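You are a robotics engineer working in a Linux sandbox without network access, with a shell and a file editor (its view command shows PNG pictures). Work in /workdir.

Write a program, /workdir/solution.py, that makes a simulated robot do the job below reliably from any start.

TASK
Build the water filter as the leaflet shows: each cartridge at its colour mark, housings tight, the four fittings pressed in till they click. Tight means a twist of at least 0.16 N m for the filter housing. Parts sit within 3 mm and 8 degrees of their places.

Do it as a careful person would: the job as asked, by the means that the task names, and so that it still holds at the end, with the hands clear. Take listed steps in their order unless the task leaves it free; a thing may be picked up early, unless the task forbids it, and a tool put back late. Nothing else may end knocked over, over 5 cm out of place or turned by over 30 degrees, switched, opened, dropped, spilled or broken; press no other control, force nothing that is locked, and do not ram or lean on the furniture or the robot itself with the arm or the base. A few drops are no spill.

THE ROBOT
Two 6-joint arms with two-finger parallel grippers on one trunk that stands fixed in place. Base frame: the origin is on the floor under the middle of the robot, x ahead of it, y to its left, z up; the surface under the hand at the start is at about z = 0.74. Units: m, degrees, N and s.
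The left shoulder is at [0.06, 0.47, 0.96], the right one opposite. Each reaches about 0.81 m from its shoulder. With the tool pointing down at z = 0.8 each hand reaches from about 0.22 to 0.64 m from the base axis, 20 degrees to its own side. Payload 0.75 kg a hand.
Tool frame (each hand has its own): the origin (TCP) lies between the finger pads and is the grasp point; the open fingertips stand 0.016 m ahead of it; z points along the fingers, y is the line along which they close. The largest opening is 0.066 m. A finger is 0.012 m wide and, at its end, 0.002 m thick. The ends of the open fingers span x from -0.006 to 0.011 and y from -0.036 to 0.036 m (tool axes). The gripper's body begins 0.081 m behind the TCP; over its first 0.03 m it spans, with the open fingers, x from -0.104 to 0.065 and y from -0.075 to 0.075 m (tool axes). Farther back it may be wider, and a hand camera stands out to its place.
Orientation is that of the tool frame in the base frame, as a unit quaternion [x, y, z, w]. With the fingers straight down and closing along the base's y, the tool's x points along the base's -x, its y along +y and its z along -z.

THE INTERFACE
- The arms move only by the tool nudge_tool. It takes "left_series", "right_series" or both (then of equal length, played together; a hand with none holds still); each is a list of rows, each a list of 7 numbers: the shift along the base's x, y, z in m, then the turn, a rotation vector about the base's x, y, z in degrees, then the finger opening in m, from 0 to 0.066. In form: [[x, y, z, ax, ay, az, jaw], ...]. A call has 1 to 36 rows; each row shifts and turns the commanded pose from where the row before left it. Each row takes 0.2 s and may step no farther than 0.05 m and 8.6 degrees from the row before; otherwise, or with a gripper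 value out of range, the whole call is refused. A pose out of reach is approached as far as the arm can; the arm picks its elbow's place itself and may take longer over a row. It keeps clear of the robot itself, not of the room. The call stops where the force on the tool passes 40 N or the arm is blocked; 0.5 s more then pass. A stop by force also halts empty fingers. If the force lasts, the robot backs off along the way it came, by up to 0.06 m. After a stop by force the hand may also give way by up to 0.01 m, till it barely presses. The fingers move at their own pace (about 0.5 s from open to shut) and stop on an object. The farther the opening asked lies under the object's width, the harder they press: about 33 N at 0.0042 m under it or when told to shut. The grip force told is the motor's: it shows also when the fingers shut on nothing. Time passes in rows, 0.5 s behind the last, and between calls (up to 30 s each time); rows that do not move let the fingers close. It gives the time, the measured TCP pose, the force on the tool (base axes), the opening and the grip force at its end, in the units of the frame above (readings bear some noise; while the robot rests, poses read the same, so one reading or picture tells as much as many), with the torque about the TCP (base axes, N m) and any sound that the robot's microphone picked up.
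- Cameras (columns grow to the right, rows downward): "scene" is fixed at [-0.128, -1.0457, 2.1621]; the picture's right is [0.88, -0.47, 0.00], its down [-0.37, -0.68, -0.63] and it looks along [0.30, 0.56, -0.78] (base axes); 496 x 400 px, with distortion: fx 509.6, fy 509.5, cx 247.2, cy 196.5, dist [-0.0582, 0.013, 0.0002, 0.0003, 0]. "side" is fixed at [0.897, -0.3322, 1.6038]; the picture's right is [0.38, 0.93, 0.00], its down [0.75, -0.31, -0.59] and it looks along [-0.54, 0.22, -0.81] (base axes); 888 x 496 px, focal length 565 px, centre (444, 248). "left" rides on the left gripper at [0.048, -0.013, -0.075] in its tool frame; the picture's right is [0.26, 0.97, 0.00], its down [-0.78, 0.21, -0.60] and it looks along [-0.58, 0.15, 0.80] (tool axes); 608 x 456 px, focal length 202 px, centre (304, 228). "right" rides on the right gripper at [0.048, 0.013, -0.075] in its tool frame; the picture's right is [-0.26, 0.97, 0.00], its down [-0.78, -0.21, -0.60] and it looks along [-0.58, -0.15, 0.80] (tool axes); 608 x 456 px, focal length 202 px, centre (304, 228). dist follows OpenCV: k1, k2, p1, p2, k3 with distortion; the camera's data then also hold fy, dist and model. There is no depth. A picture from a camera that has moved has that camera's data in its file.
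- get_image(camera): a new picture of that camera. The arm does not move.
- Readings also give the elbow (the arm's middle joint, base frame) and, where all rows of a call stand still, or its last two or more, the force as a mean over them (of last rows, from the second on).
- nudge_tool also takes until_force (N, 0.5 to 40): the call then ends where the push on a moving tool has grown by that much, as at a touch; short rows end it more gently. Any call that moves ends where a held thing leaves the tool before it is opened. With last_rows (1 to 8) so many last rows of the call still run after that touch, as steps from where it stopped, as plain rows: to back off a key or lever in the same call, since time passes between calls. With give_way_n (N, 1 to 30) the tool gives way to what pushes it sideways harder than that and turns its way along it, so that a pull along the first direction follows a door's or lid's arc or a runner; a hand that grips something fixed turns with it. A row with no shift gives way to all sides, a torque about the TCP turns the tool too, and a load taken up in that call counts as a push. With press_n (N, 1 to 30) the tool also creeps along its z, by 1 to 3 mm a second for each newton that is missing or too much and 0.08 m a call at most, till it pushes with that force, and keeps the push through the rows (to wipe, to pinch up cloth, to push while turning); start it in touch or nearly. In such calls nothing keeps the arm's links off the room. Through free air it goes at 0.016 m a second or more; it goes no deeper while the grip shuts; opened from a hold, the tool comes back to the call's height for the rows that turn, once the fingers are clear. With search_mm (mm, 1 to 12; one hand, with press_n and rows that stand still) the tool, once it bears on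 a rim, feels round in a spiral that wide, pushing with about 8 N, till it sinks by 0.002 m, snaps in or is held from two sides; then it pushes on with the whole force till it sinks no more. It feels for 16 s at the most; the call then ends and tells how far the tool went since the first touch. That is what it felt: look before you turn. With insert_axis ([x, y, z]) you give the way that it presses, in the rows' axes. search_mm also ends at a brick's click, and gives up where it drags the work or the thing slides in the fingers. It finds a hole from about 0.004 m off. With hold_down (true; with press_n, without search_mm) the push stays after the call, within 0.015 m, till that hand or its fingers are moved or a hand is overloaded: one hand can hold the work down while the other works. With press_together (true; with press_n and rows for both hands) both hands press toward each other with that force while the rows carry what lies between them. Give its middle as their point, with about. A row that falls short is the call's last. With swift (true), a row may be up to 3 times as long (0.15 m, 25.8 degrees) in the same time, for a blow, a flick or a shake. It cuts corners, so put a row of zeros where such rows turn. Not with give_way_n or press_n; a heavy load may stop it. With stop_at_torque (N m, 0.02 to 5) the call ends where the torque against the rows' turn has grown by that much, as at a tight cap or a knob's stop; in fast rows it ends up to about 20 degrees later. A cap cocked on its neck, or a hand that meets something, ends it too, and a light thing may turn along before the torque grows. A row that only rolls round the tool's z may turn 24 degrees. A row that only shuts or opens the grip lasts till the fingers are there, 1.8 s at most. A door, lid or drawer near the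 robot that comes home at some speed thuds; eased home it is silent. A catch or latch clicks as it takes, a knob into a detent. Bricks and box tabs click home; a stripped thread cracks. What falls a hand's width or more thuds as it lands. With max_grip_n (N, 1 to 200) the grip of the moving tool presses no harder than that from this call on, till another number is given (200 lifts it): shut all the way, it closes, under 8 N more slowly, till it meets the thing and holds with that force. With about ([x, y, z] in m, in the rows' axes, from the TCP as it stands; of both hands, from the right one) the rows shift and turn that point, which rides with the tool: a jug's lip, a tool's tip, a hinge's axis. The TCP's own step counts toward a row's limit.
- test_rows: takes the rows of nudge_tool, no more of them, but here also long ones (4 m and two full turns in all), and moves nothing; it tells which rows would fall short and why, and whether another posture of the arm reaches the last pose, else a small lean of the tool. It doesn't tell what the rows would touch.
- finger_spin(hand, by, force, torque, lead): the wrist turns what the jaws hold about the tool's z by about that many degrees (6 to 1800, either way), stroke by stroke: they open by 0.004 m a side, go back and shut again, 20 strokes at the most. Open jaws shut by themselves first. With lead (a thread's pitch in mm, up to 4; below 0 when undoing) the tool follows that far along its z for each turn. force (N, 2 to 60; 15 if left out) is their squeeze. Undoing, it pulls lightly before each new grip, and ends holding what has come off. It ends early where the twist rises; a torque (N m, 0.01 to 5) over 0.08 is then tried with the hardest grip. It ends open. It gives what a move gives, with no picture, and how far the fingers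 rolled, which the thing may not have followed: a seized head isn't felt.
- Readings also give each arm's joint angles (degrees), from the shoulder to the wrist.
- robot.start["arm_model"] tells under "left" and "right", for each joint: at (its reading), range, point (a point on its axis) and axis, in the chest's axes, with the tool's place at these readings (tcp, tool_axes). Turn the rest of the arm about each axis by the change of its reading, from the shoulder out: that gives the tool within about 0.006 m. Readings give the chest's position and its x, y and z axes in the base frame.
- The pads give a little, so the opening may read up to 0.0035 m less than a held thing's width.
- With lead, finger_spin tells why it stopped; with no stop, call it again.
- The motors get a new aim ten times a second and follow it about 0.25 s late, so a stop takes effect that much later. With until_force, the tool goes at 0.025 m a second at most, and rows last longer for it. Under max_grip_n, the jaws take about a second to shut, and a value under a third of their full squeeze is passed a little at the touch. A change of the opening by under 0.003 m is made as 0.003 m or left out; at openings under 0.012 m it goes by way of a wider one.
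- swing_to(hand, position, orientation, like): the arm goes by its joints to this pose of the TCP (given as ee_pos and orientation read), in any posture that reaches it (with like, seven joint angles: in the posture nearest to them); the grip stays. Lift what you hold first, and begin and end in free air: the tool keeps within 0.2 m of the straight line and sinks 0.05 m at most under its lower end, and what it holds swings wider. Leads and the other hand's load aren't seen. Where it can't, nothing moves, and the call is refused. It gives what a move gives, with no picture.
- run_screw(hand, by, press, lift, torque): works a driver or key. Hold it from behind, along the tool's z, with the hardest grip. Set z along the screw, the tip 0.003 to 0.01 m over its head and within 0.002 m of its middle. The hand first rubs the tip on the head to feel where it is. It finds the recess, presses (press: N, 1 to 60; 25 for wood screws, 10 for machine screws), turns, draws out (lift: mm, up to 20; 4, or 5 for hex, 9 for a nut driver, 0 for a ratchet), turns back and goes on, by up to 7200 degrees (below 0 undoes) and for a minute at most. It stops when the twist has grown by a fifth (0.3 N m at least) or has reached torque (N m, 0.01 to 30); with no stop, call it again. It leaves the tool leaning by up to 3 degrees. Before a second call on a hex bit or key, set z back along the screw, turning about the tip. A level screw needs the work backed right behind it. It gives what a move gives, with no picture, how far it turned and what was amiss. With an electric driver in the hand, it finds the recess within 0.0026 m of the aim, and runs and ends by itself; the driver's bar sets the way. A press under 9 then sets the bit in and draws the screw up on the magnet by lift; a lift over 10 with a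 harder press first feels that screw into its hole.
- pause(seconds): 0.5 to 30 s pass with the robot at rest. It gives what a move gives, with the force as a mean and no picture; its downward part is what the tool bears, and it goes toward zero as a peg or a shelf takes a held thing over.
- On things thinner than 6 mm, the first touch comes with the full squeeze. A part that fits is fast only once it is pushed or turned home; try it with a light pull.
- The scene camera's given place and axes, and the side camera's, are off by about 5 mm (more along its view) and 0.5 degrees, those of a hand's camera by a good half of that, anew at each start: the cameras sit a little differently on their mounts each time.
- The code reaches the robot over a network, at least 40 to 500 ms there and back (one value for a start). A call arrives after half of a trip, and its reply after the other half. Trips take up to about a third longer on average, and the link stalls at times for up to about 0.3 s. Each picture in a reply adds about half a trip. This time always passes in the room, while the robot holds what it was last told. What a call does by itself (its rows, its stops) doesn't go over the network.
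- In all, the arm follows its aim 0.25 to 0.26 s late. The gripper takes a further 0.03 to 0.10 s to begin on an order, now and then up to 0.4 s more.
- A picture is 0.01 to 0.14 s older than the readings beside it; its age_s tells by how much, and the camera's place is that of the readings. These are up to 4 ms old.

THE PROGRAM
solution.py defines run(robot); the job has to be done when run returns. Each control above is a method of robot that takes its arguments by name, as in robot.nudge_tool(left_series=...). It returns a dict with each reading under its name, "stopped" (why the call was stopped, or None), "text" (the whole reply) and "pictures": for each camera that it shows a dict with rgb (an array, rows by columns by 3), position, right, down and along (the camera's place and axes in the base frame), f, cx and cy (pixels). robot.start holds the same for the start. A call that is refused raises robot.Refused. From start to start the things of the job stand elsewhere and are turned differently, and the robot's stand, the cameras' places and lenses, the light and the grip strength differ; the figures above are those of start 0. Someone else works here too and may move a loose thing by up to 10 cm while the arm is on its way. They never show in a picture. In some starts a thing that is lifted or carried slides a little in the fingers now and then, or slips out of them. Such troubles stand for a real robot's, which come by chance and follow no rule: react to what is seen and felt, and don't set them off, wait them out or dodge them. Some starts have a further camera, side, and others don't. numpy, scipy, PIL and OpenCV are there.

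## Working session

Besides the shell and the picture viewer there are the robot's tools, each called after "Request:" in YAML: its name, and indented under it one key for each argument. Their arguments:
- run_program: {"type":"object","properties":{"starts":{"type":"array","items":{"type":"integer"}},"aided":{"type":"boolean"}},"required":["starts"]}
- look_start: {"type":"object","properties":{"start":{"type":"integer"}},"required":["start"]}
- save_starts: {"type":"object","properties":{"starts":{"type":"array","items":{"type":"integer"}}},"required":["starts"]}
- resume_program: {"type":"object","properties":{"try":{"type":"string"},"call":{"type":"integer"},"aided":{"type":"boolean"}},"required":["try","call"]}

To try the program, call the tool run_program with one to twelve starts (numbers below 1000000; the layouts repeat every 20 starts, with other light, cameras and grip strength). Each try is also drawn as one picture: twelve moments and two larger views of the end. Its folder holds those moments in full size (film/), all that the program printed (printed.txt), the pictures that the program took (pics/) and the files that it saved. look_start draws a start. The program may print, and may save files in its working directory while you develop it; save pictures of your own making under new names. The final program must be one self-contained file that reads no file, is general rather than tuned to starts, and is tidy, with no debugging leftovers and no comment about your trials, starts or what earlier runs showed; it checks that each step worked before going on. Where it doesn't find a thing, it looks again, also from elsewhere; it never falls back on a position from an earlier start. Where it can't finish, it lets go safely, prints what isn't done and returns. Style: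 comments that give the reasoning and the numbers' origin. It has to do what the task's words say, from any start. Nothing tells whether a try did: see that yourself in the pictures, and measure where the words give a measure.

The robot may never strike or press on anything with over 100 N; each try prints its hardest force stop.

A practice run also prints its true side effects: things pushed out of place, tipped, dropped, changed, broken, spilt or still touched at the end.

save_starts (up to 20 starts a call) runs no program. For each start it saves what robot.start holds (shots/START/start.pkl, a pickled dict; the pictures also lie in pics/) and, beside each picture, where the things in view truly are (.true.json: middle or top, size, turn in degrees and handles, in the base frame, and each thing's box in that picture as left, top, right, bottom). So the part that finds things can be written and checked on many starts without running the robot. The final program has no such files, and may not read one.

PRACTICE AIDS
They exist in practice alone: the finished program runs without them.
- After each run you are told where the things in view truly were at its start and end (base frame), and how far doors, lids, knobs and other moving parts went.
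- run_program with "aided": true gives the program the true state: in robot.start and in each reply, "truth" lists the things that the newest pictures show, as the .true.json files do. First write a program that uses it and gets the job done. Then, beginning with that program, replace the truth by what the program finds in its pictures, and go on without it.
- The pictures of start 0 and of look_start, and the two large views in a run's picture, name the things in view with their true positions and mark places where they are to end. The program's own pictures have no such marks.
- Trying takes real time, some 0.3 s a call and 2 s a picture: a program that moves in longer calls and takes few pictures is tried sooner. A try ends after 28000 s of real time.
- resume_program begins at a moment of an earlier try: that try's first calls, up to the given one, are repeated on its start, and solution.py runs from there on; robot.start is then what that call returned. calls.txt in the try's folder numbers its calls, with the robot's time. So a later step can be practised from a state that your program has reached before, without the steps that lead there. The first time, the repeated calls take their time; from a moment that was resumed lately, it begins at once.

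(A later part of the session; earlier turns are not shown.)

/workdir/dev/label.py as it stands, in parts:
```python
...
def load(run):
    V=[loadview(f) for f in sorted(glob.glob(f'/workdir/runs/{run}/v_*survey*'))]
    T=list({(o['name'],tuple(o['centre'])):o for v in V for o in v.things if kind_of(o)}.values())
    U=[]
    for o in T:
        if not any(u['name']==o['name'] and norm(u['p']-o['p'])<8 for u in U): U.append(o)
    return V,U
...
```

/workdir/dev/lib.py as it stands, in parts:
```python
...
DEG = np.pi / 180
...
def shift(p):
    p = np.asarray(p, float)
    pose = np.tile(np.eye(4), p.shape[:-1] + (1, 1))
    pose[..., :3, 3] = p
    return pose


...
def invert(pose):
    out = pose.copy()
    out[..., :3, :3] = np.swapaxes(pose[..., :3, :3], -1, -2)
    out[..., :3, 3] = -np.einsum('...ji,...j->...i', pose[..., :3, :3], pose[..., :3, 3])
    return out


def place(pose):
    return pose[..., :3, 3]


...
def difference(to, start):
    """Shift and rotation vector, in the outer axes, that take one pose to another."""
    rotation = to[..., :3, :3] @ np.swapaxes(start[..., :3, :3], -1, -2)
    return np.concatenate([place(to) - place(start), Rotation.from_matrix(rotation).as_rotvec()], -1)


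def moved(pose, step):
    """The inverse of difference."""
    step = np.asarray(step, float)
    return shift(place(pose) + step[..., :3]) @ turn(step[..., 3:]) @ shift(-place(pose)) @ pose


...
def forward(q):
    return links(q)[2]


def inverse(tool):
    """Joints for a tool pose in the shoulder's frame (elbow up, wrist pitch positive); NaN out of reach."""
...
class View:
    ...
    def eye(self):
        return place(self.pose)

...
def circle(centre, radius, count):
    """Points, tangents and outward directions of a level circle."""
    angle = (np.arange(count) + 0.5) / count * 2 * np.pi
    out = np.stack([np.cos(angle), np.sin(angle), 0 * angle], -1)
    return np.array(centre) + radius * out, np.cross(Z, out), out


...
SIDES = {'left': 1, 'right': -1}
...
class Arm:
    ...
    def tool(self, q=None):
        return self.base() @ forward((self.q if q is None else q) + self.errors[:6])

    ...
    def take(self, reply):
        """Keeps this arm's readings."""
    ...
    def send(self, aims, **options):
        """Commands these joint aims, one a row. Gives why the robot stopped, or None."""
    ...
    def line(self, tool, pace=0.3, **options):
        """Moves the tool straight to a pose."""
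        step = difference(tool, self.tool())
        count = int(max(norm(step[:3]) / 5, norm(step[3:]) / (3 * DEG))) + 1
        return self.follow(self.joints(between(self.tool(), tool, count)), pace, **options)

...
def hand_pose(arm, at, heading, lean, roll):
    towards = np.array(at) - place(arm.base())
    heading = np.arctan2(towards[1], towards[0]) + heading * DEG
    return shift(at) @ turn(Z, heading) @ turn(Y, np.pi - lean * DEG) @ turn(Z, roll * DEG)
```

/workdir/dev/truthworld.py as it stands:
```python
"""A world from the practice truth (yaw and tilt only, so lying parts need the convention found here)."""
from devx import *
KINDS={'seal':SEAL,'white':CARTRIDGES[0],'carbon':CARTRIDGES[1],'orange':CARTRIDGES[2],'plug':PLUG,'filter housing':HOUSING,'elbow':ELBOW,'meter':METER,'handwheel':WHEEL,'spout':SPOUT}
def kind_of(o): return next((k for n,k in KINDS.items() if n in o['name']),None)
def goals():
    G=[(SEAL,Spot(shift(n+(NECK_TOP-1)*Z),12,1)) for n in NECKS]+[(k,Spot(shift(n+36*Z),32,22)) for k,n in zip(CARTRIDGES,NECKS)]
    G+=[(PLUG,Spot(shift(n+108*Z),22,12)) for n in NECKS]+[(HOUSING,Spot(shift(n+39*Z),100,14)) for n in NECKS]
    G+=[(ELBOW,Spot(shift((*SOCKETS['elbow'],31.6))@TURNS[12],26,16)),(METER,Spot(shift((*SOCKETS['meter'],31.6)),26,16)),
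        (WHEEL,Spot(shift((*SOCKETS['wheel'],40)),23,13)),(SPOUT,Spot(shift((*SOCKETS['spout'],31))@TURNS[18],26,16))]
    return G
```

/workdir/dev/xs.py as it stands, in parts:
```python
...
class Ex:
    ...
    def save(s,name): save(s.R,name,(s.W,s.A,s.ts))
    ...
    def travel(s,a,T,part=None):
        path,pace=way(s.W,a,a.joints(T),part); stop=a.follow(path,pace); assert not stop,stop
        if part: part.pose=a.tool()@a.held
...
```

Request:
resume_program:
  try: "014_start7"
  call: 53
  aided: true

```text
start 7: the program ran to its end; ended at 233 s after 47 calls; force stops 0; side effects: filter housing1 is still touched; picture: runs/015_start7/film.png
truly, at the start (base frame, m): housing seal middle [0.321, 0.198, 0.765], turned -90.0 degrees; white sediment cartridge middle [0.408, 0.399, 0.793], turned -90.0 degrees; blue end plug middle [0.583, 0.327, 0.752], turned 172.0 degrees; housing seal middle [0.321, 0.11, 0.765], turned -90.0 degrees; black carbon cartridge middle [0.304, 0.468, 0.793], turned 36.0 degrees; blue end plug middle [0.348, 0.391, 0.763], turned -52.0 degrees; housing seal middle [0.321, 0.022, 0.765], turned -90.0 degrees; orange scale cartridge middle [0.408, 0.325, 0.793], turned -90.0 degrees; blue end plug middle [0.645, 0.385, 0.752], turned -83.0 degrees; filter housing middle [0.511, 0.335, 0.8], turned -90.0 degrees; filter housing middle [0.511, 0.435, 0.8], turned -90.0 degrees; filter housing middle [0.472, -0.124, 0.779], turned 38.0 degrees; chrome spout middle [0.511, -0.23, 0.822], turned -90.0 degrees; black handwheel middle [0.348, -0.269, 0.761], turned 15.0 degrees; inlet elbow middle [0.546, -0.193, 0.759], turned 1.0 degrees; flow meter middle [0.374, -0.215, 0.769], turned 96.0 degrees
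truly, at the end (base frame, m): housing seal middle [0.321, 0.198, 0.765], turned -90.0 degrees; white sediment cartridge middle [0.511, 0.225, 0.829], turned -75.0 degrees; blue end plug middle [0.583, 0.327, 0.752], turned 172.0 degrees; housing seal middle [0.321, 0.11, 0.765], turned -90.0 degrees; black carbon cartridge middle [0.304, 0.468, 0.793], turned 36.0 degrees; blue end plug middle [0.51, 0.225, 0.871], turned -87.0 degrees; housing seal middle [0.321, 0.022, 0.765], turned -90.0 degrees; orange scale cartridge middle [0.408, 0.325, 0.793], turned -90.0 degrees; blue end plug middle [0.645, 0.385, 0.752], turned -83.0 degrees; filter housing middle [0.511, 0.335, 0.8], turned -90.0 degrees; filter housing middle [0.51, 0.227, 0.854], turned -126.0 degrees; filter housing middle [0.472, -0.124, 0.779], turned 38.0 degrees; chrome spout middle [0.511, -0.23, 0.822], turned -90.0 degrees; black handwheel middle [0.348, -0.269, 0.761], turned 15.0 degrees; inlet elbow middle [0.546, -0.193, 0.759], turned 1.0 degrees; flow meter middle [0.374, -0.215, 0.769], turned 96.0 degrees
```

```bash
cd /workdir && cat $(sh dev/last)/log.txt
```

```text
 builtin #54 t125 l at [190.5 113.7 92.3] lag[-0 1.3 0.6 0.3 0.1 -0.2] F[1 -0 7] Tz-0.05 w35.2 g33 STOP stopped in row 3 (left hand): it sank and bears again, or is held from two sides; the commanded pose is now the measured one {'the left tool went since the first touch': [-0.0054, -0.0005, -0.0218]} T[188 115 78] t1 y-75 tip [189.8 114.3  37.8]
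 builtin #55 t128 l at [191.9 113.2 91.6] lag[-0 1.3 0.6 0.3 0.1 -0.2] F[-6 3 18] Tz-0.06 w35.2 g33 T[189 115 78] t0 y-75 tip [192.  113.5  37.1]
 open #57 t130 l at [196.5 109.6 91.9] lag[-0.1 0.1 -0.2 0.5 1.9 -0.1] F[-2 1 3] Tz0.03 w52.2 g0 T[189 115 78] t0 y-75 tip [197.8 108.6  37.4]
 back #58 t134 l at [194.9 110.2 136.6] lag[-0 -0 -0.1 0 0.3 -0.1] F[-1 1 -1] Tz-0.03 w52.2 g0 T[189 115 78] t0 y-75 tip [197.8 108.6  37.4]
after #59 t134 l at [194.9 110.3 136.5] lag[-0 -0 -0.1 0 0.3 -0.1] F[-1 1 -1] Tz-0.03 w52.2 g0 T[189 115 78] t0 y-75 tip [189.2 115.8  36. ]
pick plug cost 5.1 grasp at [ 1.5  2.6 27.8] lean 0 cam below
 refit 0.84 [-0.1   0.33 -0.  ]
 shut #68 t152 l err [0.8 1.1 0.2] [-0 -0 0.1] lag[-0.2 -0 0 0 0 -0.1] F[-1 0 0] Tz0.06 w24.4 g33 T[ 27 282 12] t0 y-51 tip [ 27.4 280.9  -0. ]
 up #69 t154 l at [33 281.1 57.4] lag[0.1 -0.1 0.1 0.1 0.2 -0] F[3 -0 -1] Tz0.03 w24.4 g33 T[ 29 281 42] t0 y-51 tip [ 29.1 280.5  29.4]
 above #76 t169 l err [-1.4 0.8 -1.7] [0.3 0.5 -0] lag[0 -0.2 0.1 -0 -0.3 0] F[-1 -0 -1] Tz-0.01 w24.4 g33 T[189 116 135] t1 y-89 tip [189.  115.2 122.4]
CHECKPOINT plug 76
 builtin #77 t187 l at [197.6 111.7 137.8] lag[-0.1 2 1 0.1 -1.7 -0] F[-2 1 9] Tz0.05 w24.4 g33 {'the left tool went since the first touch': [0.0027, 0.0002, 0.0004]} T[194 114 123] t1 y-90 tip [194.3 113.4 109.8]
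 builtin #79 t191 l at [198.8 111.6 137.9] lag[-0.1 2 1 0.1 -1.7 -0] F[-9 0 20] Tz0.01 w24.4 g33 T[194 114 123] t1 y-90 tip [195.7 113.  109.9]
 open #81 t193 l at [203.1 121.1 138.4] lag[-1.2 0.1 -0 0 -0.2 -0.2] F[-2 -1 1] Tz0.05 w40.7 g1 T[192 118 121] t3 y-88 tip [200.  122.5 110.3]
 back #82 t196 l at [209.5 140.5 169.5] lag[-0.2 -0 -0.1 -0.1 0 -0] F[-2 1 -2] Tz0.05 w40.5 g0 T[189 115 120] t0 y-87 tip [200.  122.5 110.3]
after #83 t196 l at [209.5 140.5 169.5] lag[-0.2 -0 -0.1 -0.1 0 -0] F[-2 1 -2] Tz0.05 w40.5 g0 T[189 115 120] t0 y-87 tip [189.2 115.8 108. ]
pick housing cost 1.1 grasp at [ 0.  3. 48.] lean 0 cam below
 refit 0.55 [-0.72  0.25 -0.03]
 shut #92 t215 l err [0.8 -0.4 0.6] [0 -0.1 0.3] lag[0 0 0.1 -0.1 -0 0.2] F[-3 0 0] Tz-0.01 w52.2 g33 T[191 325 49] t0 y-90 tip [189.7 324.8  -0. ]
 up #93 t217 l at [194.6 324.3 74.5] lag[-0 -0.4 0.2 -0 0.1 -0.1] F[3 0 -0] Tz0.03 w52.0 g32 T[192 325 74] t0 y-95 tip [190.6 324.4  26. ]
 above #100 t233 l err [-0.8 0.7 -3.9] [0.2 0.1 -0] lag[0 -0.2 -0.3 -0.2 0.5 0.1] F[5 -1 -0] Tz0.00 w52.0 g32 T[189 117 103] t2 y-126 tip [188.3 116.7  55.1]
CHECKPOINT housing 100
```

```bash
cd /workdir && cat dev/rec.py | head -30; python3 - <<'E'
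import sys;sys.path.insert(0,'dev')
from devx import *
def recs(run):
    f=open('runs/%s/rec.pkl'%run,'rb');o=[]
    while True:
        try:o.append(pickle.load(f))
        except EOFError: return o
for n,kw,r,k in recs('015_start7'):
    if k in (55,77,79): print(k,kw.keys(),[l for l in r['text'].split('\n') if not l.startswith(('left_','right_','chest','time'))][:6])
sh=shift([60,470,960])
for n,kw,r,k in recs('014_start7'):
    if 46<=k<=53:
        P=shift(1000*np.array(r['left_ee_pos']));P[:3,:3]=Rotation.from_quat(r['left_orientation']).as_matrix()
        print(k,n,len(kw.get('left_series',[])),r['time'],place(P),(inverse(invert(sh)@P)/DEG).round(2),np.array(kw.get('left_series',[[0]*7]))[:,:3].cumsum(0)[[max(-6,-len(kw.get('left_series',[0]))),-2 if n!='get_image' else 0,-1]].ravel()*1000)
E
```

```text
import pickle,time
class Rec:
    """Wraps the robot and records every call."""
    def __init__(s,robot): s._r=robot; s.start=robot.start; s.Refused=robot.Refused; s.f=open('rec.pkl','wb'); s._d('start',{},robot.start,0)
    def _d(s,n,kw,r,dt):
        r2=dict(r); r2['pictures']={k:{a:b for a,b in v.items() if a!='rgb'} for k,v in r.get('pictures',{}).items()}
        pickle.dump((n,kw,r2,dt),s.f); s.f.flush()
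    def __getattr__(s,n):
        def call(**kw):
            t=time.time()
            try: r=getattr(s._r,n)(**kw)
            except s._r.Refused as e:
                s._d(n,kw,{'refused':str(e)},0); raise
            s._d(n,kw,r,time.time()-t); return r
        return call
def read(d):
    out=[];f=open(d+'/rec.pkl','rb')
    while True:
        try: out.append(pickle.load(f))
        except EOFError: return out
55 dict_keys(['left_series', 'press_n', 'insert_axis']) ["left joints allow a turn about the tool's z of: [170.0, -170.0]"]
77 dict_keys(['left_series', 'press_n', 'search_mm', 'insert_axis']) ["left joints allow a turn about the tool's z of: [170.0, -170.0]", 'the left tool went since the first touch: [0.0027, 0.0002, 0.0004]']
79 dict_keys(['left_series', 'press_n', 'insert_axis']) ["left joints allow a turn about the tool's z of: [170.0, -170.0]"]
46 nudge_tool 10 101.9 [411.1 397.  833.9] [-11.45  14.87 117.2   -0.71  47.55  30.14] [ 3.01 -1.45 35.55  3.01 -1.45 35.55 -0.86 -0.21 30.52]
47 nudge_tool 16 105.9 [511.4 224.9 874.2] [-28.07  36.63  71.08  -1.17  72.    -1.11] [  99.02 -176.3    41.69   99.02 -176.3    41.69   99.57 -172.94   44.65]Traceback (most recent call last):
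  File "<stdin>", line 13, in <module>
KeyError: 'left_ee_pos'
```

```bash
cd /workdir && cat >> dev/devx.py <<'E'
def recs(run):
    f=open('/workdir/runs/%s/rec.pkl'%run,'rb');o=[]
    while True:
        try:o.append(pickle.load(f))
        except EOFError: return o
def readq(r,h):
    P=shift(1000*np.array(r[h+'_ee_pos']));P[:3,:3]=Rotation.from_quat(r[h+'_orientation']).as_matrix()
    return inverse(invert(shift([60,470*SIDES[h],960]))@P)
E
python3 - <<'E'
import sys;sys.path.insert(0,'dev')
from devx import *
n,(W,A,ts)=pickle.load(open('runs/013_start7/ck_cal.pkl','rb')); a=A['left']; P=forward(a.aim)
print(a.lead/DEG, np.sqrt(np.einsum('jii->ji',a.lead_spread))/DEG)
for n,kw,r,k in recs('014_start7'):
    if n!='nudge_tool' or k>53: continue
    aims=[]
    for row in kw['left_series']:
        P=moved(P,np.r_[np.array(row[:3])*1000,np.array(row[3:6])*DEG]); aims.append(inverse(P)/DEG)
    q=readq(r,'left')/DEG
    print(k,len(aims),'q',q,'held aim-q',aims[max(-2,-len(aims))]-q,'relaxed',aims[-1]-q)
E
```

```text
[[ 0.24  0.36  0.06]
 [-0.23  0.62  0.04]
 [ 0.04  0.55  0.09]
 [-0.38  0.14 -0.15]
 [ 0.16  0.27  0.07]
 [ 0.31  0.21  0.08]] [[0.05 0.03 0.05]
 [0.13 0.11 0.12]
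 [0.08 0.05 0.09]
 [0.03 0.02 0.03]
 [0.05 0.03 0.04]
 [0.05 0.03 0.05]]
39 14 q [-11.56  11.7  116.93  -0.48  50.51  29.86] held aim-q [-0.05 -0.51 -0.3  -0.8   0.02  0.9 ] relaxed [ 0.31 -0.96 -0.85 -0.66  0.29  0.69]
41 11 q [-11.21  17.8  118.69  -0.5   42.87  30.12] held aim-q [ 0.37 -0.82 -0.18 -0.98  0.12  0.93] relaxed [ 0.02 -1.26 -0.71 -0.73  0.34  0.62]
42 8 q [-11.53  18.53 118.95  -0.76  41.56  30.35] held aim-q [-0.09 -0.62 -0.12 -0.87  0.14  0.74] relaxed [ 0.23 -0.99 -0.69 -0.55  0.32  0.41]
43 6 q [-11.42  18.7  119.    -0.62  41.9   30.15] held aim-q [ 0.41 -0.68 -0.11 -0.53  0.18  0.38] relaxed [ 0.14 -1.12 -0.71 -0.67  0.01  0.54]
44 6 q [-11.48  18.7  119.    -0.65  41.79  30.11] held aim-q [-0.09 -1.47 -0.09 -0.81 -0.08  0.77] relaxed [ 0.18 -1.14 -0.71 -0.68  0.04  0.61]
45 1 q [-11.5   18.74 118.74  -0.61  42.12  30.06] held aim-q [ 0.2  -1.18 -0.45 -0.71 -0.29  0.66] relaxed [ 0.2  -1.18 -0.45 -0.71 -0.29  0.66]
46 10 q [-11.45  14.87 117.2   -0.71  47.55  30.14] held aim-q [ 0.12 -1.8  -0.85 -0.73  0.16  0.71] relaxed [ 0.12 -1.37 -0.3  -0.55 -0.    0.49]
47 16 q [-28.07  36.63  71.08  -1.17  72.    -1.11] held aim-q [-0.24 -0.79 -0.8  -0.41 -0.21 -0.03] relaxed [ 0.06 -1.39 -0.32 -0.25 -0.35  0.17]
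49 8 q [-27.9   37.27  71.86  -0.71  70.7   -1.18] held aim-q [ 0.34 -0.75 -0.29 -0.29 -0.17 -0.06] relaxed [ 0.04 -1.38 -0.77 -0.44 -0.04  0.25]
50 6 q [-27.95  37.28  71.76  -0.82  70.76  -1.19] held aim-q [-0.2  -0.71 -1.21 -0.47  0.02 -0.1 ] relaxed [ 0.06 -1.36 -0.84 -0.36 -0.06  0.23]
51 6 q [-27.9   37.25  71.45  -0.82  71.1   -1.29] held aim-q [-0.26 -0.64 -1.15 -0.35 -0.28 -0.03] relaxed [ 0.02 -1.31 -0.6  -0.35 -0.4   0.32]
52 6 q [-27.92  37.34  71.64  -0.91  70.68  -1.27] held aim-q [-0.29 -0.66 -0.4  -0.26 -0.12  0.49] relaxed [ 0.01 -1.36 -0.78 -0.26 -0.05  0.31]
53 6 q [-27.92  37.27  71.18  -0.87  70.63  -1.15] held aim-q [-0.33 -1.3  -0.74 -0.19  0.1   0.42] relaxed [ 0.01 -1.3  -0.38 -0.3   0.04  0.2 ]
```

```bash
cd /workdir && cat dev/lagplot.py; ls runs | tr '\n' ' '; ls *.png dev/*.png 2>/dev/null | tr '\n' ' '; for r in runs/00[3-9]_* runs/01[0-2]_*; do echo -n "$r $(wc -l < $r/calls.txt); "; done
```

```text
import sys;sys.path.insert(0,'/workdir/dev')
from devx import *
import rec
def series(d,h):
    L=rec.read(d); r=L[0][2]; S=shift([60,470*SIDES[h],960])
    def P(r):
        T=shift(1000*np.array(r[h+'_ee_pos']));T[:3,:3]=Rotation.from_quat(r[h+'_orientation']).as_matrix();return invert(S)@T
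    A=P(r);out=[]
    for n,kw,r,_ in L[1:]:
        if n=='nudge_tool' and h+'_series' in kw:
            for row in kw[h+'_series']: A=moved(A,np.r_[np.array(row[:3])*1000,np.array(row[3:6])*DEG])
        if h+'_ee_pos' in r: out.append(np.r_[r['time'],inverse(A),inverse(P(r)),n=='nudge_tool' and h+'_series' in kw,r[h+'_contact_force'],r[h+'_wrist_torque']])
    return np.array(out)
if __name__=='__main__':
    im=np.full((900,1500,3),255,np.uint8)
    for i,(d,h) in enumerate([('runs/005_start0','right'),('runs/005_start7','right'),('runs/005_start3','left')]):
        D=series(d,h);D=D[D[:,13]>0][-37:-1]
        for j in range(3):
            a=D[:,1+j]/DEG;q=D[:,7+j]/DEG;c=np.median(a)
            p=np.c_[250+500*j+(a-c)*55,150+300*i-(a-q)*100].astype(int)
            cv2.line(im,(500*j,150+300*i),(500*j+500,150+300*i),(200,200,200))
            for k in range(len(p)): 
                cv2.circle(im,tuple(p[k]),3,(0,0,255),-1)
                if k: cv2.line(im,tuple(p[k-1]),tuple(p[k]),(255-k*7,k*7,0))
    cv2.imwrite('/tmp/p.png',im)
002_start0 003_start0 005_start0 005_start1031 005_start3 005_start7 006_start0 007_start0 008_start0 008_start7 009_start0 009_start16 009_start2 010_start7 011_start7 012_start7 013_start0 013_start1 013_start2 013_start3 013_start4 013_start5 013_start6 013_start7 013_start8 013_start9 014_start7 015_start7 runs/003_start0 39; runs/005_start0 190; runs/005_start1031 190; runs/005_start3 190; runs/005_start7 190; runs/006_start0 22; runs/007_start0 18; runs/008_start0 76; runs/008_start7 76; runs/009_start0 164; runs/009_start16 188; runs/009_start2 212; runs/010_start7 153; runs/011_start7 103; runs/012_start7 76; 
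```

```bash
cd /workdir && cat > solution.py <<'E'
import sys; sys.path.insert(0,'/workdir/dev')
from xs import *
def run(robot):
    x=Ex(robot,'014_start7','cart'); a=x.A['left']; b=x.A['right']
    a.line(shift(40*Z)@a.tool()); x.travel(b,hand_pose(b,(150,-100,150),0,25,0))
    out=[]
    def both(d,n=1):
        rows={}
        for m in (a,b):
            aim=m.aim+d*DEG; s=difference(forward(aim),forward(m.aim)); m.aim=aim
            rows[m.name+'_series']=[[*(s[:3]/1000).tolist(),*(s[3:]/DEG).tolist(),m.jaw/1000]]+[[0]*6+[m.jaw/1000]]*(n-1)
        r=x.R.nudge_tool(**rows); a.take(r); b.take(r); out.append(np.r_[r['time'],a.aim/DEG,a.q/DEG,b.aim/DEG,b.q/DEG])
    for k in range(55): both(-.08)
    for k in range(8): both(0,5)
    for k in range(55): both(.08)
    for k in range(4): both(-.15); both(0,10)
    for k in range(12): both(-.4); both(0)
    np.save('stair',out)
E
```

```text
(no output)
```

Request:
resume_program:
  try: "014_start7"
  call: 53
  aided: true

```text
start 7: the program ran to its end; ended at 274 s after 152 calls; force stops 0; side effects: filter cartridge0 is still touched; picture: runs/016_start7/film.png
truly, at the start (base frame, m): housing seal middle [0.321, 0.198, 0.765], turned -90.0 degrees; white sediment cartridge middle [0.408, 0.399, 0.793], turned -90.0 degrees; blue end plug middle [0.583, 0.327, 0.752], turned 172.0 degrees; housing seal middle [0.321, 0.11, 0.765], turned -90.0 degrees; black carbon cartridge middle [0.304, 0.468, 0.793], turned 36.0 degrees; blue end plug middle [0.348, 0.391, 0.763], turned -52.0 degrees; housing seal middle [0.321, 0.022, 0.765], turned -90.0 degrees; orange scale cartridge middle [0.408, 0.325, 0.793], turned -90.0 degrees; blue end plug middle [0.645, 0.385, 0.752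], turned -83.0 degrees; filter housing middle [0.511, 0.335, 0.8], turned -90.0 degrees; filter housing middle [0.511, 0.435, 0.8], turned -90.0 degrees; filter housing middle [0.472, -0.124, 0.779], turned 38.0 degrees; chrome spout middle [0.511, -0.23, 0.822], turned -90.0 degrees; black handwheel middle [0.348, -0.269, 0.761], turned 15.0 degrees; inlet elbow middle [0.546, -0.193, 0.759], turned 1.0 degrees; flow meter middle [0.374, -0.215, 0.769], turned 96.0 degrees
truly, at the end (base frame, m): housing seal middle [0.321, 0.198, 0.765], turned -90.0 degrees; white sediment cartridge middle [0.515, 0.148, 0.968], turned -75.0 degrees; blue end plug middle [0.583, 0.327, 0.752], turned 172.0 degrees; housing seal middle [0.321, 0.11, 0.765], turned -90.0 degrees; black carbon cartridge middle [0.304, 0.468, 0.793], turned 36.0 degrees; blue end plug middle [0.348, 0.391, 0.763], turned -52.0 degrees; housing seal middle [0.321, 0.022, 0.765], turned -90.0 degrees; orange scale cartridge middle [0.408, 0.325, 0.793], turned -90.0 degrees; blue end plug middle [0.645, 0.385, 0.752], turned -83.0 degrees; filter housing middle [0.511, 0.335, 0.8], turned -90.0 degrees; filter housing middle [0.511, 0.435, 0.8], turned -90.0 degrees; filter housing middle [0.472, -0.124, 0.779], turned 38.0 degrees; chrome spout middle [0.511, -0.23, 0.822], turned -90.0 degrees; black handwheel middle [0.348, -0.269, 0.761], turned 15.0 degrees; inlet elbow middle [0.546, -0.193, 0.759], turned 1.0 degrees; flow meter middle [0.374, -0.215, 0.769], turned 96.0 degrees
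```

```bash
cd /workdir && python3 -c "import matplotlib" ; cat > /tmp/p.py <<'E'
import numpy as np,cv2,sys,subprocess
D=np.load(sys.argv[1]+'/stair.npy'); im=np.full((1200,1500,3),255,np.uint8)
for arm in range(2):
  for j in range(6):
    a=D[:,1+12*arm+j];q=D[:,7+12*arm+j]; x0=500*(j%3);y0=300*(2*arm+j//3)
    l=a-q; sc=130 if j in(1,2) else 300
    p=np.c_[x0+250+(q-(q.max()+q.min())/2)*80,y0+150-(l-(l.max()+l.min())/2)*sc].astype(int)
    cv2.rectangle(im,(x0,y0),(x0+500,y0+300),(200,200,200)); cv2.putText(im,'arm%d j%d q %.1f..%.1f lag %.2f..%.2f'%(arm,j,q.min(),q.max(),l.min(),l.max()),(x0+5,y0+15),0,.5,(0,0,0))
    for k in range(len(p)):
        col=(255,0,0) if k<55 else (0,0,0) if k<63 else (0,160,0) if k<118 else (0,0,255)
        cv2.circle(im,tuple(p[k]),2,col,-1)
        if k: cv2.line(im,tuple(p[k-1]),tuple(p[k]),col)
cv2.imwrite('/tmp/p.png',im)
E
python3 /tmp/p.py $(sh dev/last)
```

```text
Traceback (most recent call last):
  File "<string>", line 1, in <module>
    import matplotlib
ModuleNotFoundError: No module named 'matplotlib'
```

View /tmp/p.png

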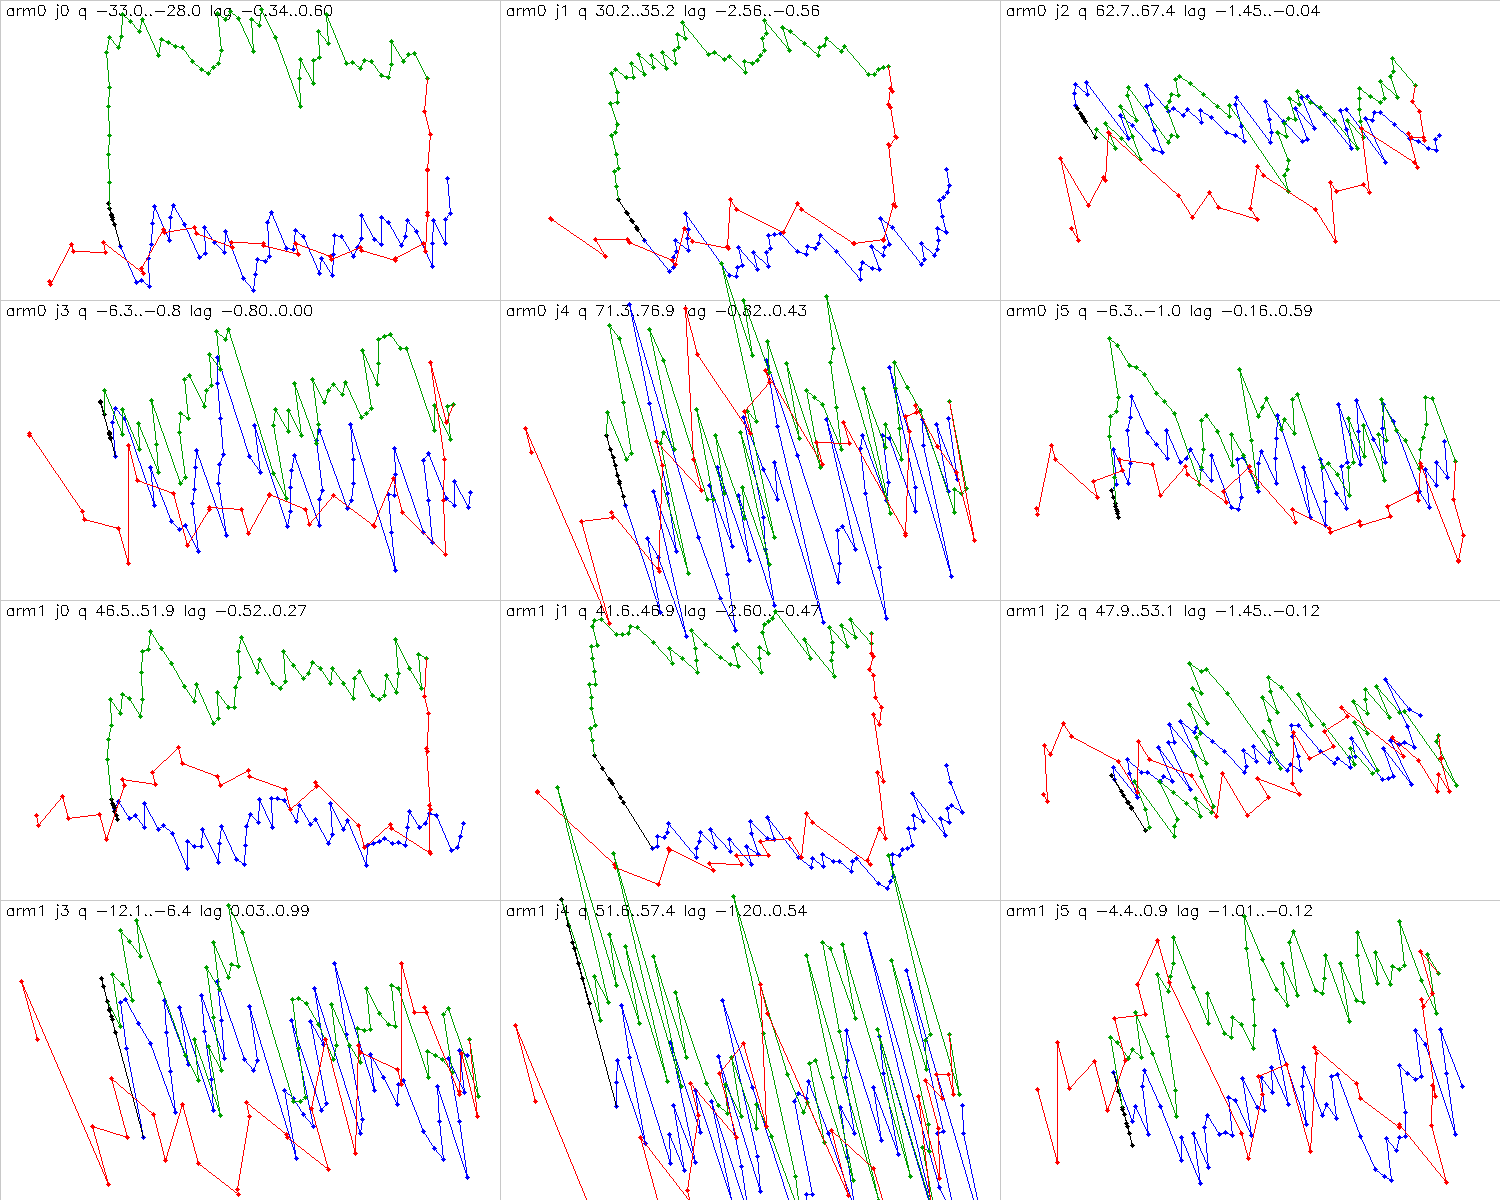

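```bash
cd /workdir && python3 - <<'E'
import sys;sys.path.insert(0,'dev')
from devx import *
R=[r for n,kw,r,k in recs('016_start7') if n=='nudge_tool'][2:]
D=np.load('runs/016_start7/stair.npy')
for r,d in list(zip(R,D))[10:32]:
    j=np.array(r['left_joint angles'])
    print(j[[0,1,3,4,5,6]],(readq(r,'left')/DEG),'aim',d[1:7])
print(R[20]['left_orientation'],R[20]['left_ee_pos'])
E
```

```text
[28.5 35.  66.6  1.8 75.8  1.8] [-28.58  35.04  66.49  -1.71  75.88  -1.97] aim [-28.77  32.67  65.99  -2.1   75.72  -1.8 ]
[28.7 35.  66.5  1.8 76.   2.1] [-28.74  34.87  66.74  -1.7   75.79  -2.12] aim [-28.85  32.59  65.91  -2.18  75.64  -1.88]
[28.8 34.9 66.3  1.8 75.9  2.2] [-28.84  34.91  66.26  -1.71  75.87  -2.34] aim [-28.93  32.51  65.83  -2.26  75.56  -1.96]
[28.8 34.8 66.3  1.8 75.8  2.2] [-28.83  34.87  66.18  -1.79  75.84  -2.31] aim [-29.01  32.43  65.75  -2.34  75.48  -2.04]
[28.9 34.6 66.2  1.8 75.6  2.3] [-28.93  34.51  66.26  -1.75  75.55  -2.28] aim [-29.09  32.35  65.67  -2.42  75.4   -2.12]
[29.  34.4 66.2  1.8 75.7  2.4] [-29.08  34.36  66.32  -1.7   75.51  -2.56] aim [-29.17  32.27  65.59  -2.5   75.32  -2.2 ]
[29.1 34.4 66.1  2.3 75.5  2.4] [-29.09  34.48  65.98  -2.27  75.58  -2.45] aim [-29.25  32.19  65.51  -2.58  75.24  -2.28]
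[29.1 34.4 65.8  2.3 75.7  2.4] [-29.14  34.42  65.76  -2.23  75.75  -2.51] aim [-29.33  32.11  65.43  -2.66  75.16  -2.36]
[29.2 34.4 65.8  2.3 75.8  2.4] [-29.19  34.4   65.69  -2.23  75.84  -2.45] aim [-29.41  32.03  65.35  -2.74  75.08  -2.44]
[29.3 34.3 65.7  2.3 75.2  2.6] [-29.34  34.25  65.85  -2.26  75.1   -2.58] aim [-29.49  31.95  65.27  -2.82  75.    -2.52]
[29.4 34.3 65.7  2.3 75.4  2.7] [-29.42  34.35  65.61  -2.31  75.45  -2.78] aim [-29.57  31.87  65.19  -2.9   74.92  -2.6 ]
[29.4 34.3 65.7  2.7 75.4  2.7] [-29.44  34.26  65.77  -2.65  75.29  -2.72] aim [-29.65  31.79  65.11  -2.98  74.84  -2.68]
[29.4 34.1 65.7  2.7 75.3  2.7] [-29.45  34.14  65.7   -2.69  75.23  -2.72] aim [-29.73  31.71  65.03  -3.06  74.76  -2.76]
[29.5 34.1 65.5  2.7 75.3  2.9] [-29.58  34.11  65.47  -2.61  75.25  -2.99] aim [-29.81  31.63  64.95  -3.14  74.68  -2.84]
[29.6 34.1 65.3  2.7 75.2  2.9] [-29.61  34.11  65.24  -2.66  75.24  -2.9 ] aim [-29.89  31.55  64.87  -3.22  74.6   -2.92]
[29.8 33.8 65.3  2.7 74.8  3.2] [-29.81  33.81  65.3   -2.65  74.73  -3.32] aim [-29.97  31.47  64.79  -3.3   74.52  -3.  ]
[29.9 33.6 65.3  3.1 74.5  3.2] [-29.92  33.61  65.32  -2.97  74.34  -3.33] aim [-30.05  31.39  64.71  -3.38  74.44  -3.08]
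[29.9 33.6 65.3  3.1 74.6  3.2] [-29.93  33.59  65.31  -3.    74.48  -3.34] aim [-30.13  31.31  64.63  -3.46  74.36  -3.16]
[30.  33.6 64.8  3.1 75.1  3.2] [-30.02  33.55  64.88  -3.02  75.05  -3.34] aim [-30.21  31.23  64.55  -3.54  74.28  -3.24]
[30.2 33.5 64.8  3.1 74.5  3.4] [-30.22  33.45  64.86  -3.02  74.44  -3.52] aim [-30.29  31.15  64.47  -3.62  74.2   -3.32]
[30.2 33.5 64.8  3.1 74.6  3.5] [-30.26  33.43  64.95  -3.05  74.48  -3.56] aim [-30.37  31.07  64.39  -3.7   74.12  -3.4 ]
[30.3 33.4 64.8  3.4 74.5  3.5] [-30.23  33.33  64.98  -3.47  74.3   -3.55] aim [-30.45  30.99  64.31  -3.78  74.04  -3.48]
[0.226, 0.973, -0.03, 0.033] [0.5178, 0.2029, 0.9232]
```

```bash
cd /workdir && cat > solution.py <<'E'
import sys; sys.path.insert(0,'/workdir/dev')
from xs import *
def run(robot):
    x=Ex(robot,'014_start7','cart'); a=x.A['left']
    a.line(shift(40*Z)@a.tool()); x.R.pause(seconds=5)
    def step(P):
        s=difference(P,forward(a.aim)); a.aim=inverse(P)
        a.take(x.R.nudge_tool(left_series=[[*(s[:3]/1000).tolist(),*(s[3:]/DEG).tolist(),a.jaw/1000]])); return (np.array(a.reply['left_joint angles'])[[0,1,3,4,5,6]]*[-1,1,1,-1,1,-1])
    def show(tag,Q):
        Q=np.array(Q); log(tag)
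        for j in range(6): log(' ',j,' '.join('%d'%round(10*v) for v in Q[:,j]-Q[0,j]))
    for j in (4,3,0,2):
        show('joint %d'%j,[step(forward(a.aim-.08*DEG*np.eye(6)[j])) for k in range(24)]); x.R.pause(seconds=3)
    for d in (-X,Z):
        show('shift %s'%d,[step(shift(.4*d)@forward(a.aim)) for k in range(28)]); x.R.pause(seconds=3)
E
```

```text
(no output)
```

Request:
resume_program:
  try: "014_start7"
  call: 53
  aided: true

```text
start 7: the program ran to its end; ended at 282 s after 160 calls; force stops 0; side effects: filter cartridge0 is still touched; picture: runs/017_start7/film.png
truly, at the start (base frame, m): housing seal middle [0.321, 0.198, 0.765], turned -90.0 degrees; white sediment cartridge middle [0.408, 0.399, 0.793], turned -90.0 degrees; blue end plug middle [0.583, 0.327, 0.752], turned 172.0 degrees; housing seal middle [0.321, 0.11, 0.765], turned -90.0 degrees; black carbon cartridge middle [0.304, 0.468, 0.793], turned 36.0 degrees; blue end plug middle [0.348, 0.391, 0.763], turned -52.0 degrees; housing seal middle [0.321, 0.022, 0.765], turned -90.0 degrees; orange scale cartridge middle [0.408, 0.325, 0.793], turned -90.0 degrees; blue end plug middle [0.645, 0.385, 0.752], turned -83.0 degrees; filter housing middle [0.511, 0.335, 0.8], turned -90.0 degrees; filter housing middle [0.511, 0.435, 0.8], turned -90.0 degrees; filter housing middle [0.472, -0.124, 0.779], turned 38.0 degrees; chrome spout middle [0.511, -0.23, 0.822], turned -90.0 degrees; black handwheel middle [0.348, -0.269, 0.761], turned 15.0 degrees; inlet elbow middle [0.546, -0.193, 0.759], turned 1.0 degrees; flow meter middle [0.374, -0.215, 0.769], turned 96.0 degrees
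truly, at the end (base frame, m): housing seal middle [0.321, 0.198, 0.765], turned -90.0 degrees; white sediment cartridge middle [0.503, 0.2, 0.908], turned -76.0 degrees; blue end plug middle [0.583, 0.327, 0.752], turned 172.0 degrees; housing seal middle [0.321, 0.11, 0.765], turned -90.0 degrees; black carbon cartridge middle [0.304, 0.468, 0.793], turned 36.0 degrees; blue end plug middle [0.348, 0.391, 0.763], turned -52.0 degrees; housing seal middle [0.321, 0.022, 0.765], turned -90.0 degrees; orange scale cartridge middle [0.408, 0.325, 0.793], turned -90.0 degrees; blue end plug middle [0.645, 0.385, 0.752], turned -83.0 degrees; filter housing middle [0.511, 0.335, 0.8], turned -90.0 degrees; filter housing middle [0.511, 0.435, 0.8], turned -90.0 degrees; filter housing middle [0.472, -0.124, 0.779], turned 38.0 degrees; chrome spout middle [0.511, -0.23, 0.822], turned -90.0 degrees; black handwheel middle [0.348, -0.269, 0.761], turned 15.0 degrees; inlet elbow middle [0.546, -0.193, 0.759], turned 1.0 degrees; flow meter middle [0.374, -0.215, 0.769], turned 96.0 degrees
```

```bash
cd /workdir && cat $(sh dev/last)/log.txt
```

```text
joint 4
  0 0 0 0 0 0 0 0 0 0 0 0 0 0 0 0 0 0 0 0 0 0 0 0 0
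  1 0 0 0 0 0 0 0 0 0 0 -1 -1 -1 -1 -1 -1 -1 -1 -1 -1 -1 -1 -1 -1
  2 0 0 0 1 0 0 0 0 0 1 1 1 1 0 0 0 0 0 1 1 1 2 2 2
  3 0 0 0 0 0 0 0 0 0 0 0 0 0 0 -1 -1 -1 -1 -1 -1 -1 -1 -1 -1
  4 0 0 0 0 0 -2 -2 -2 -6 -6 -5 -5 -6 -6 -6 -6 -8 -12 -13 -13 -12 -17 -17 -17
  5 0 0 0 0 0 0 0 0 0 0 0 0 0 0 0 0 0 0 0 0 0 0 0 0
joint 3
  0 0 0 0 0 0 0 0 0 0 0 0 0 0 0 0 0 0 0 0 0 1 1 1 1
  1 0 0 0 0 0 0 0 -1 -1 -1 -1 -1 -1 -1 -1 -1 -1 -1 -1 -1 -1 -1 -1 -1
  2 0 0 0 0 0 1 1 1 1 1 0 1 1 1 2 2 0 0 0 0 0 0 0 0
  3 0 0 0 0 -4 -5 -5 -5 -5 -5 -5 -9 -9 -9 -10 -10 -12 -12 -12 -16 -16 -16 -17 -17
  4 0 0 0 0 -2 -2 -2 -2 -2 -2 -2 -3 -4 -4 -4 -4 1 1 1 -1 -1 -1 -1 -1
  5 0 0 0 0 0 0 0 0 0 0 0 0 0 0 0 0 0 1 1 1 1 1 1 1
joint 0
  0 0 0 0 0 0 0 -1 -2 -2 -3 -3 -4 -6 -7 -7 -9 -9 -10 -10 -11 -11 -12 -13 -14
  1 0 0 0 0 0 0 0 0 0 0 0 0 0 0 0 0 0 0 0 0 0 -1 -1 -1
  2 0 0 0 -1 -1 -1 -1 1 1 2 2 2 2 2 2 2 2 2 2 2 2 2 2 3
  3 0 0 -2 -2 -2 -2 -2 -2 -2 -3 -3 -3 -3 -2 -2 -1 -1 -1 -3 -3 -3 -3 -3 -3
  4 0 0 2 2 2 2 2 -3 -4 -2 -2 -2 -2 -2 -3 -2 -2 -2 1 1 1 -2 -2 -3
  5 0 0 3 3 3 3 3 3 3 3 3 3 3 3 3 3 3 3 3 3 3 3 3 3
joint 2
  0 0 0 0 0 0 0 0 0 0 0 -1 -1 -1 -1 -1 -1 -1 -1 -1 -1 -1 -1 -1 -1
  1 0 0 0 0 0 0 -1 -1 -1 -1 -1 -1 -1 -1 -1 -1 -1 -1 -1 -1 -1 -1 -1 -1
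  2 0 0 0 0 -1 -1 -1 -2 -6 -6 -7 -7 -7 -10 -10 -10 -11 -11 -11 -11 -11 -15 -15 -17
  3 0 0 0 0 0 0 0 0 0 0 0 0 0 0 0 0 0 0 0 0 0 0 0 0
  4 0 0 2 0 0 1 1 2 4 2 2 3 2 3 1 0 1 2 0 0 0 2 1 2
  5 0 0 0 0 0 0 0 0 1 1 1 1 1 1 1 1 1 1 1 1 1 1 1 1
shift [-1. -0. -0.]
  0 0 0 0 0 0 0 0 0 0 -1 -1 -1 -1 -2 -2 -2 -2 -2 -2 -2 -3 -3 -3 -3 -3 -3 -4 -4
  1 0 0 0 0 0 0 0 0 0 0 0 0 -1 -1 -2 -2 -3 -3 -4 -4 -4 -6 -6 -6 -8 -8 -9 -9
  2 0 0 0 0 0 0 0 2 4 6 6 8 10 14 16 16 16 16 20 20 20 24 25 25 28 28 28 28
  3 0 0 0 0 0 0 0 0 0 0 0 0 0 0 0 0 0 0 0 0 0 0 0 0 0 0 0 0
  4 0 0 1 0 0 0 -1 -1 -3 -3 -3 -5 -5 -7 -7 -7 -7 -7 -9 -9 -9 -12 -12 -12 -13 -13 -13 -13
  5 0 0 0 -1 -1 -1 -2 -2 -2 -2 -2 -2 -2 -3 -3 -3 -4 -4 -4 -4 -4 -4 -4 -5 -5 -5 -5 -5
shift [0. 0. 1.]
  0 0 0 0 0 0 0 0 0 0 0 0 0 0 -1 -1 -1 -1 -1 -1 -1 -1 -1 -1 -1 -1 -1 -1 -1
  1 0 0 -1 -1 -1 -1 -2 -2 -2 -3 -3 -3 -3 -4 -4 -5 -5 -5 -5 -5 -6 -6 -6 -6 -6 -6 -7 -7
  2 0 0 0 1 1 1 1 1 1 1 1 1 1 1 1 1 1 0 0 -1 -3 -4 -4 -4 -4 -4 -6 -7
  3 0 0 0 0 0 0 0 0 0 0 0 0 0 0 0 0 0 0 0 1 1 1 1 1 1 1 1 1
  4 0 0 0 0 0 0 0 3 3 4 4 6 6 6 6 6 8 9 10 10 12 12 12 12 12 13 16 16
  5 0 0 0 0 0 0 0 0 0 0 0 0 0 0 0 0 -1 -1 -1 -1 -1 -1 -1 -2 -2 -2 -2 -2
```

```bash
cd /workdir && cat > dev/resid.py <<'E'
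import sys;sys.path.insert(0,'/workdir/dev')
from devx import *
def series(run,ck,h='left'):
    n,(W,A,ts)=pickle.load(open('/workdir/runs/'+ck,'rb')); P=forward(A[h].aim); out=[]
    for n,kw,r,k in recs(run):
        if n!='nudge_tool': continue
        for row in kw.get(h+'_series',[]): P=moved(P,np.r_[np.array(row[:3])*1000,np.array(row[3:6])*DEG])
        q=readq(r,h); j=np.array(r[h+'_joint angles'])[[0,1,3,4,5,6]]*DEG; q=np.sign(q)*np.abs(j) 
        J=difference(forward(q+1e-6*np.eye(6)),forward(q))/1e-6; J[:,:3]/=1000
        tau=J@np.r_[r.get(h+'_mean force',r[h+'_contact_force']),r[h+'_wrist_torque']]
        out.append((k,inverse(P),q,tau,P))
    return [np.array(c) for c in zip(*out)]
if __name__=='__main__':
    K,aim,q,tau,P=series('016_start7','014_start7/ck_cart.pkl')
    for j in range(6):
        l=(aim-q)[3:,j]/DEG; t=tau[3:,j]; c=np.polyfit(l,t,1); print(j,c,'res',np.std(t-np.polyval(c,l)),'std t',t.std(),'std l',l.std())
    kp=np.array([43,265,227,10,37,10.4])
    real=q-tau/kp
    for j in range(6): print(j,' '.join('%d'%round(v*10) for v in ((real-aim)/DEG)[3:58,j]))
E
python3 dev/resid.py
```

```text
0 [-0.42  0.05] res 0.2575671014757462 std t 0.2893015499705631 std l 0.3118249657144625
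1 [-0.72 -0.76] res 0.4377367648241434 std t 0.6460014980481426 std l 0.6570250423084704
2 [-0.21 -0.09] res 0.7724390452770357 std t 0.7746110198992373 std l 0.27595908485279513
3 [-0.4  -0.13] res 0.10915983552715405 std t 0.13223840369812254 std l 0.18894184969601163
4 [-0.27 -0.3 ] res 0.5770876663710715 std t 0.5808979938830698 std l 0.24201867128502097
5 [-0.14  0.03] res 0.043895434283995664 std t 0.047376032296637505 std l 0.12869011576002437
0 -9 5 3 -4 -8 0 -3 1 -4 -4 2 -1 0 -4 0 0 -1 -5 -1 0 5 7 5 -1 7 -1 3 6 -3 -1 -1 -4 1 7 2 -3 0 -3 -1 8 -1 5 -1 -2 4 -2 0 -3 3 2 3 -1 -2 0 -2
1 16 17 17 20 20 20 22 21 21 22 22 22 22 22 18 21 19 21 24 22 23 22 22 24 21 21 21 21 22 22 23 22 20 22 21 23 22 24 22 22 23 21 21 24 22 20 20 20 22 21 24 24 22 22 22
2 5 7 4 7 6 4 6 4 4 9 6 6 6 9 4 7 0 3 7 5 5 7 6 4 6 9 7 0 5 4 7 9 3 3 1 5 2 7 4 7 5 2 3 5 12 6 7 4 7 -2 4 6 2 7 8
3 -15 7 2 0 -17 -3 -4 4 -8 -8 3 2 1 -5 0 -1 -7 -9 0 0 1 6 5 -5 11 -1 4 7 -2 1 -2 -3 0 9 -3 -5 -2 -1 -1 15 1 3 0 3 11 -3 5 -3 5 -2 0 -6 -9 8 0
4 2 9 0 15 9 3 20 10 13 18 12 17 14 20 6 10 1 6 15 13 10 13 15 11 15 20 10 6 19 15 17 21 3 10 5 14 8 23 12 23 20 10 11 7 21 -3 17 5 18 6 20 25 8 23 23
5 -4 -3 -4 -3 -4 -4 -4 -4 -6 0 -6 0 -1 -4 -4 0 1 1 -4 -3 -3 -3 -1 0 -6 1 1 -1 -4 -3 -1 -2 -4 2 2 -1 -5 -4 -3 0 0 2 -5 -1 -6 -4 -2 -2 -3 -3 -6 -2 -2 3 -3
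```

```bash
cd /workdir && cat > solution.py <<'E'
import sys; sys.path.insert(0,'/workdir/dev')
from xs import *
def run(robot):
    x=Ex(robot,'014_start7','cart'); a=x.A['left']
    a.line(shift(40*Z)@a.tool()); q0=a.aim.copy()
    def show(tag):
        j=np.array(a.reply['left_joint angles'])[[0,1,3,4,5,6]]; j=np.sign(a.q)*abs(j)
        log(tag,' '.join('%5d'%round(100*v) for v in (a.aim/DEG-(j+a.q/DEG)/2)),' tcp',difference(forward(a.aim),forward(a.q))[:3].round(1))
    def trial(tag,q,fr):
        a.send(np.array([q-3*DEG]*3)); a.send(np.array([q-3*DEG*(1-f) for f in fr]+[q]*4)); show(tag)
    for fr in ([1],[1],[.5,1],[.2,.4,.6,.8,1],[.2,.4,.6,.8,1],[.3,.6,.9,1],[.3,.6,.9,.97,1],np.linspace(.1,1,10),np.linspace(.05,1,20)): trial('A%2d'%len(fr),q0,fr)
    for k in range(10): trial('B%2d'%k,q0+k*.17*DEG*np.eye(6)[0],[.25,.5,.75,1])
    for k in range(6): trial('C%2d'%k,inverse(shift(k*.3*X)@forward(q0)),[.25,.5,.75,1])
    for k in range(6): trial('D%2d'%k,q0+k*.17*DEG*np.eye(6)[5],[.25,.5,.75,1])
E
```

```text
(no output)
```

Request:
resume_program:
  try: "014_start7"
  call: 53
  aided: true

```text
start 7: the program ran to its end; ended at 240 s after 63 calls; force stops 0; side effects: filter cartridge0 is still touched; picture: runs/018_start7/film.png
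truly, at the start (base frame, m): housing seal middle [0.321, 0.198, 0.765], turned -90.0 degrees; white sediment cartridge middle [0.408, 0.399, 0.793], turned -90.0 degrees; blue end plug middle [0.583, 0.327, 0.752], turned 172.0 degrees; housing seal middle [0.321, 0.11, 0.765], turned -90.0 degrees; black carbon cartridge middle [0.304, 0.468, 0.793], turned 36.0 degrees; blue end plug middle [0.348, 0.391, 0.763], turned -52.0 degrees; housing seal middle [0.321, 0.022, 0.765], turned -90.0 degrees; orange scale cartridge middle [0.408, 0.325, 0.793], turned -90.0 degrees; blue end plug middle [0.645, 0.385, 0.752], turned -83.0 degrees; filter housing middle [0.511, 0.335, 0.8], turned -90.0 degrees; filter housing middle [0.511, 0.435, 0.8], turned -90.0 degrees; filter housing middle [0.472, -0.124, 0.779], turned 38.0 degrees; chrome spout middle [0.511, -0.23, 0.822], turned -90.0 degrees; black handwheel middle [0.348, -0.269, 0.761], turned 15.0 degrees; inlet elbow middle [0.546, -0.193, 0.759], turned 1.0 degrees; flow meter middle [0.374, -0.215, 0.769], turned 96.0 degrees
truly, at the end (base frame, m): housing seal middle [0.321, 0.198, 0.765], turned -90.0 degrees; white sediment cartridge middle [0.516, 0.222, 0.898], turned -76.0 degrees; blue end plug middle [0.583, 0.327, 0.752], turned 172.0 degrees; housing seal middle [0.321, 0.11, 0.765], turned -90.0 degrees; black carbon cartridge middle [0.304, 0.468, 0.793], turned 36.0 degrees; blue end plug middle [0.348, 0.391, 0.763], turned -52.0 degrees; housing seal middle [0.321, 0.022, 0.765], turned -90.0 degrees; orange scale cartridge middle [0.408, 0.325, 0.793], turned -90.0 degrees; blue end plug middle [0.645, 0.385, 0.752], turned -83.0 degrees; filter housing middle [0.511, 0.335, 0.8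], turned -90.0 degrees; filter housing middle [0.511, 0.435, 0.8], turned -90.0 degrees; filter housing middle [0.472, -0.124, 0.779], turned 38.0 degrees; chrome spout middle [0.511, -0.23, 0.822], turned -90.0 degrees; black handwheel middle [0.348, -0.269, 0.761], turned 15.0 degrees; inlet elbow middle [0.546, -0.193, 0.759], turned 1.0 degrees; flow meter middle [0.374, -0.215, 0.769], turned 96.0 degrees
```

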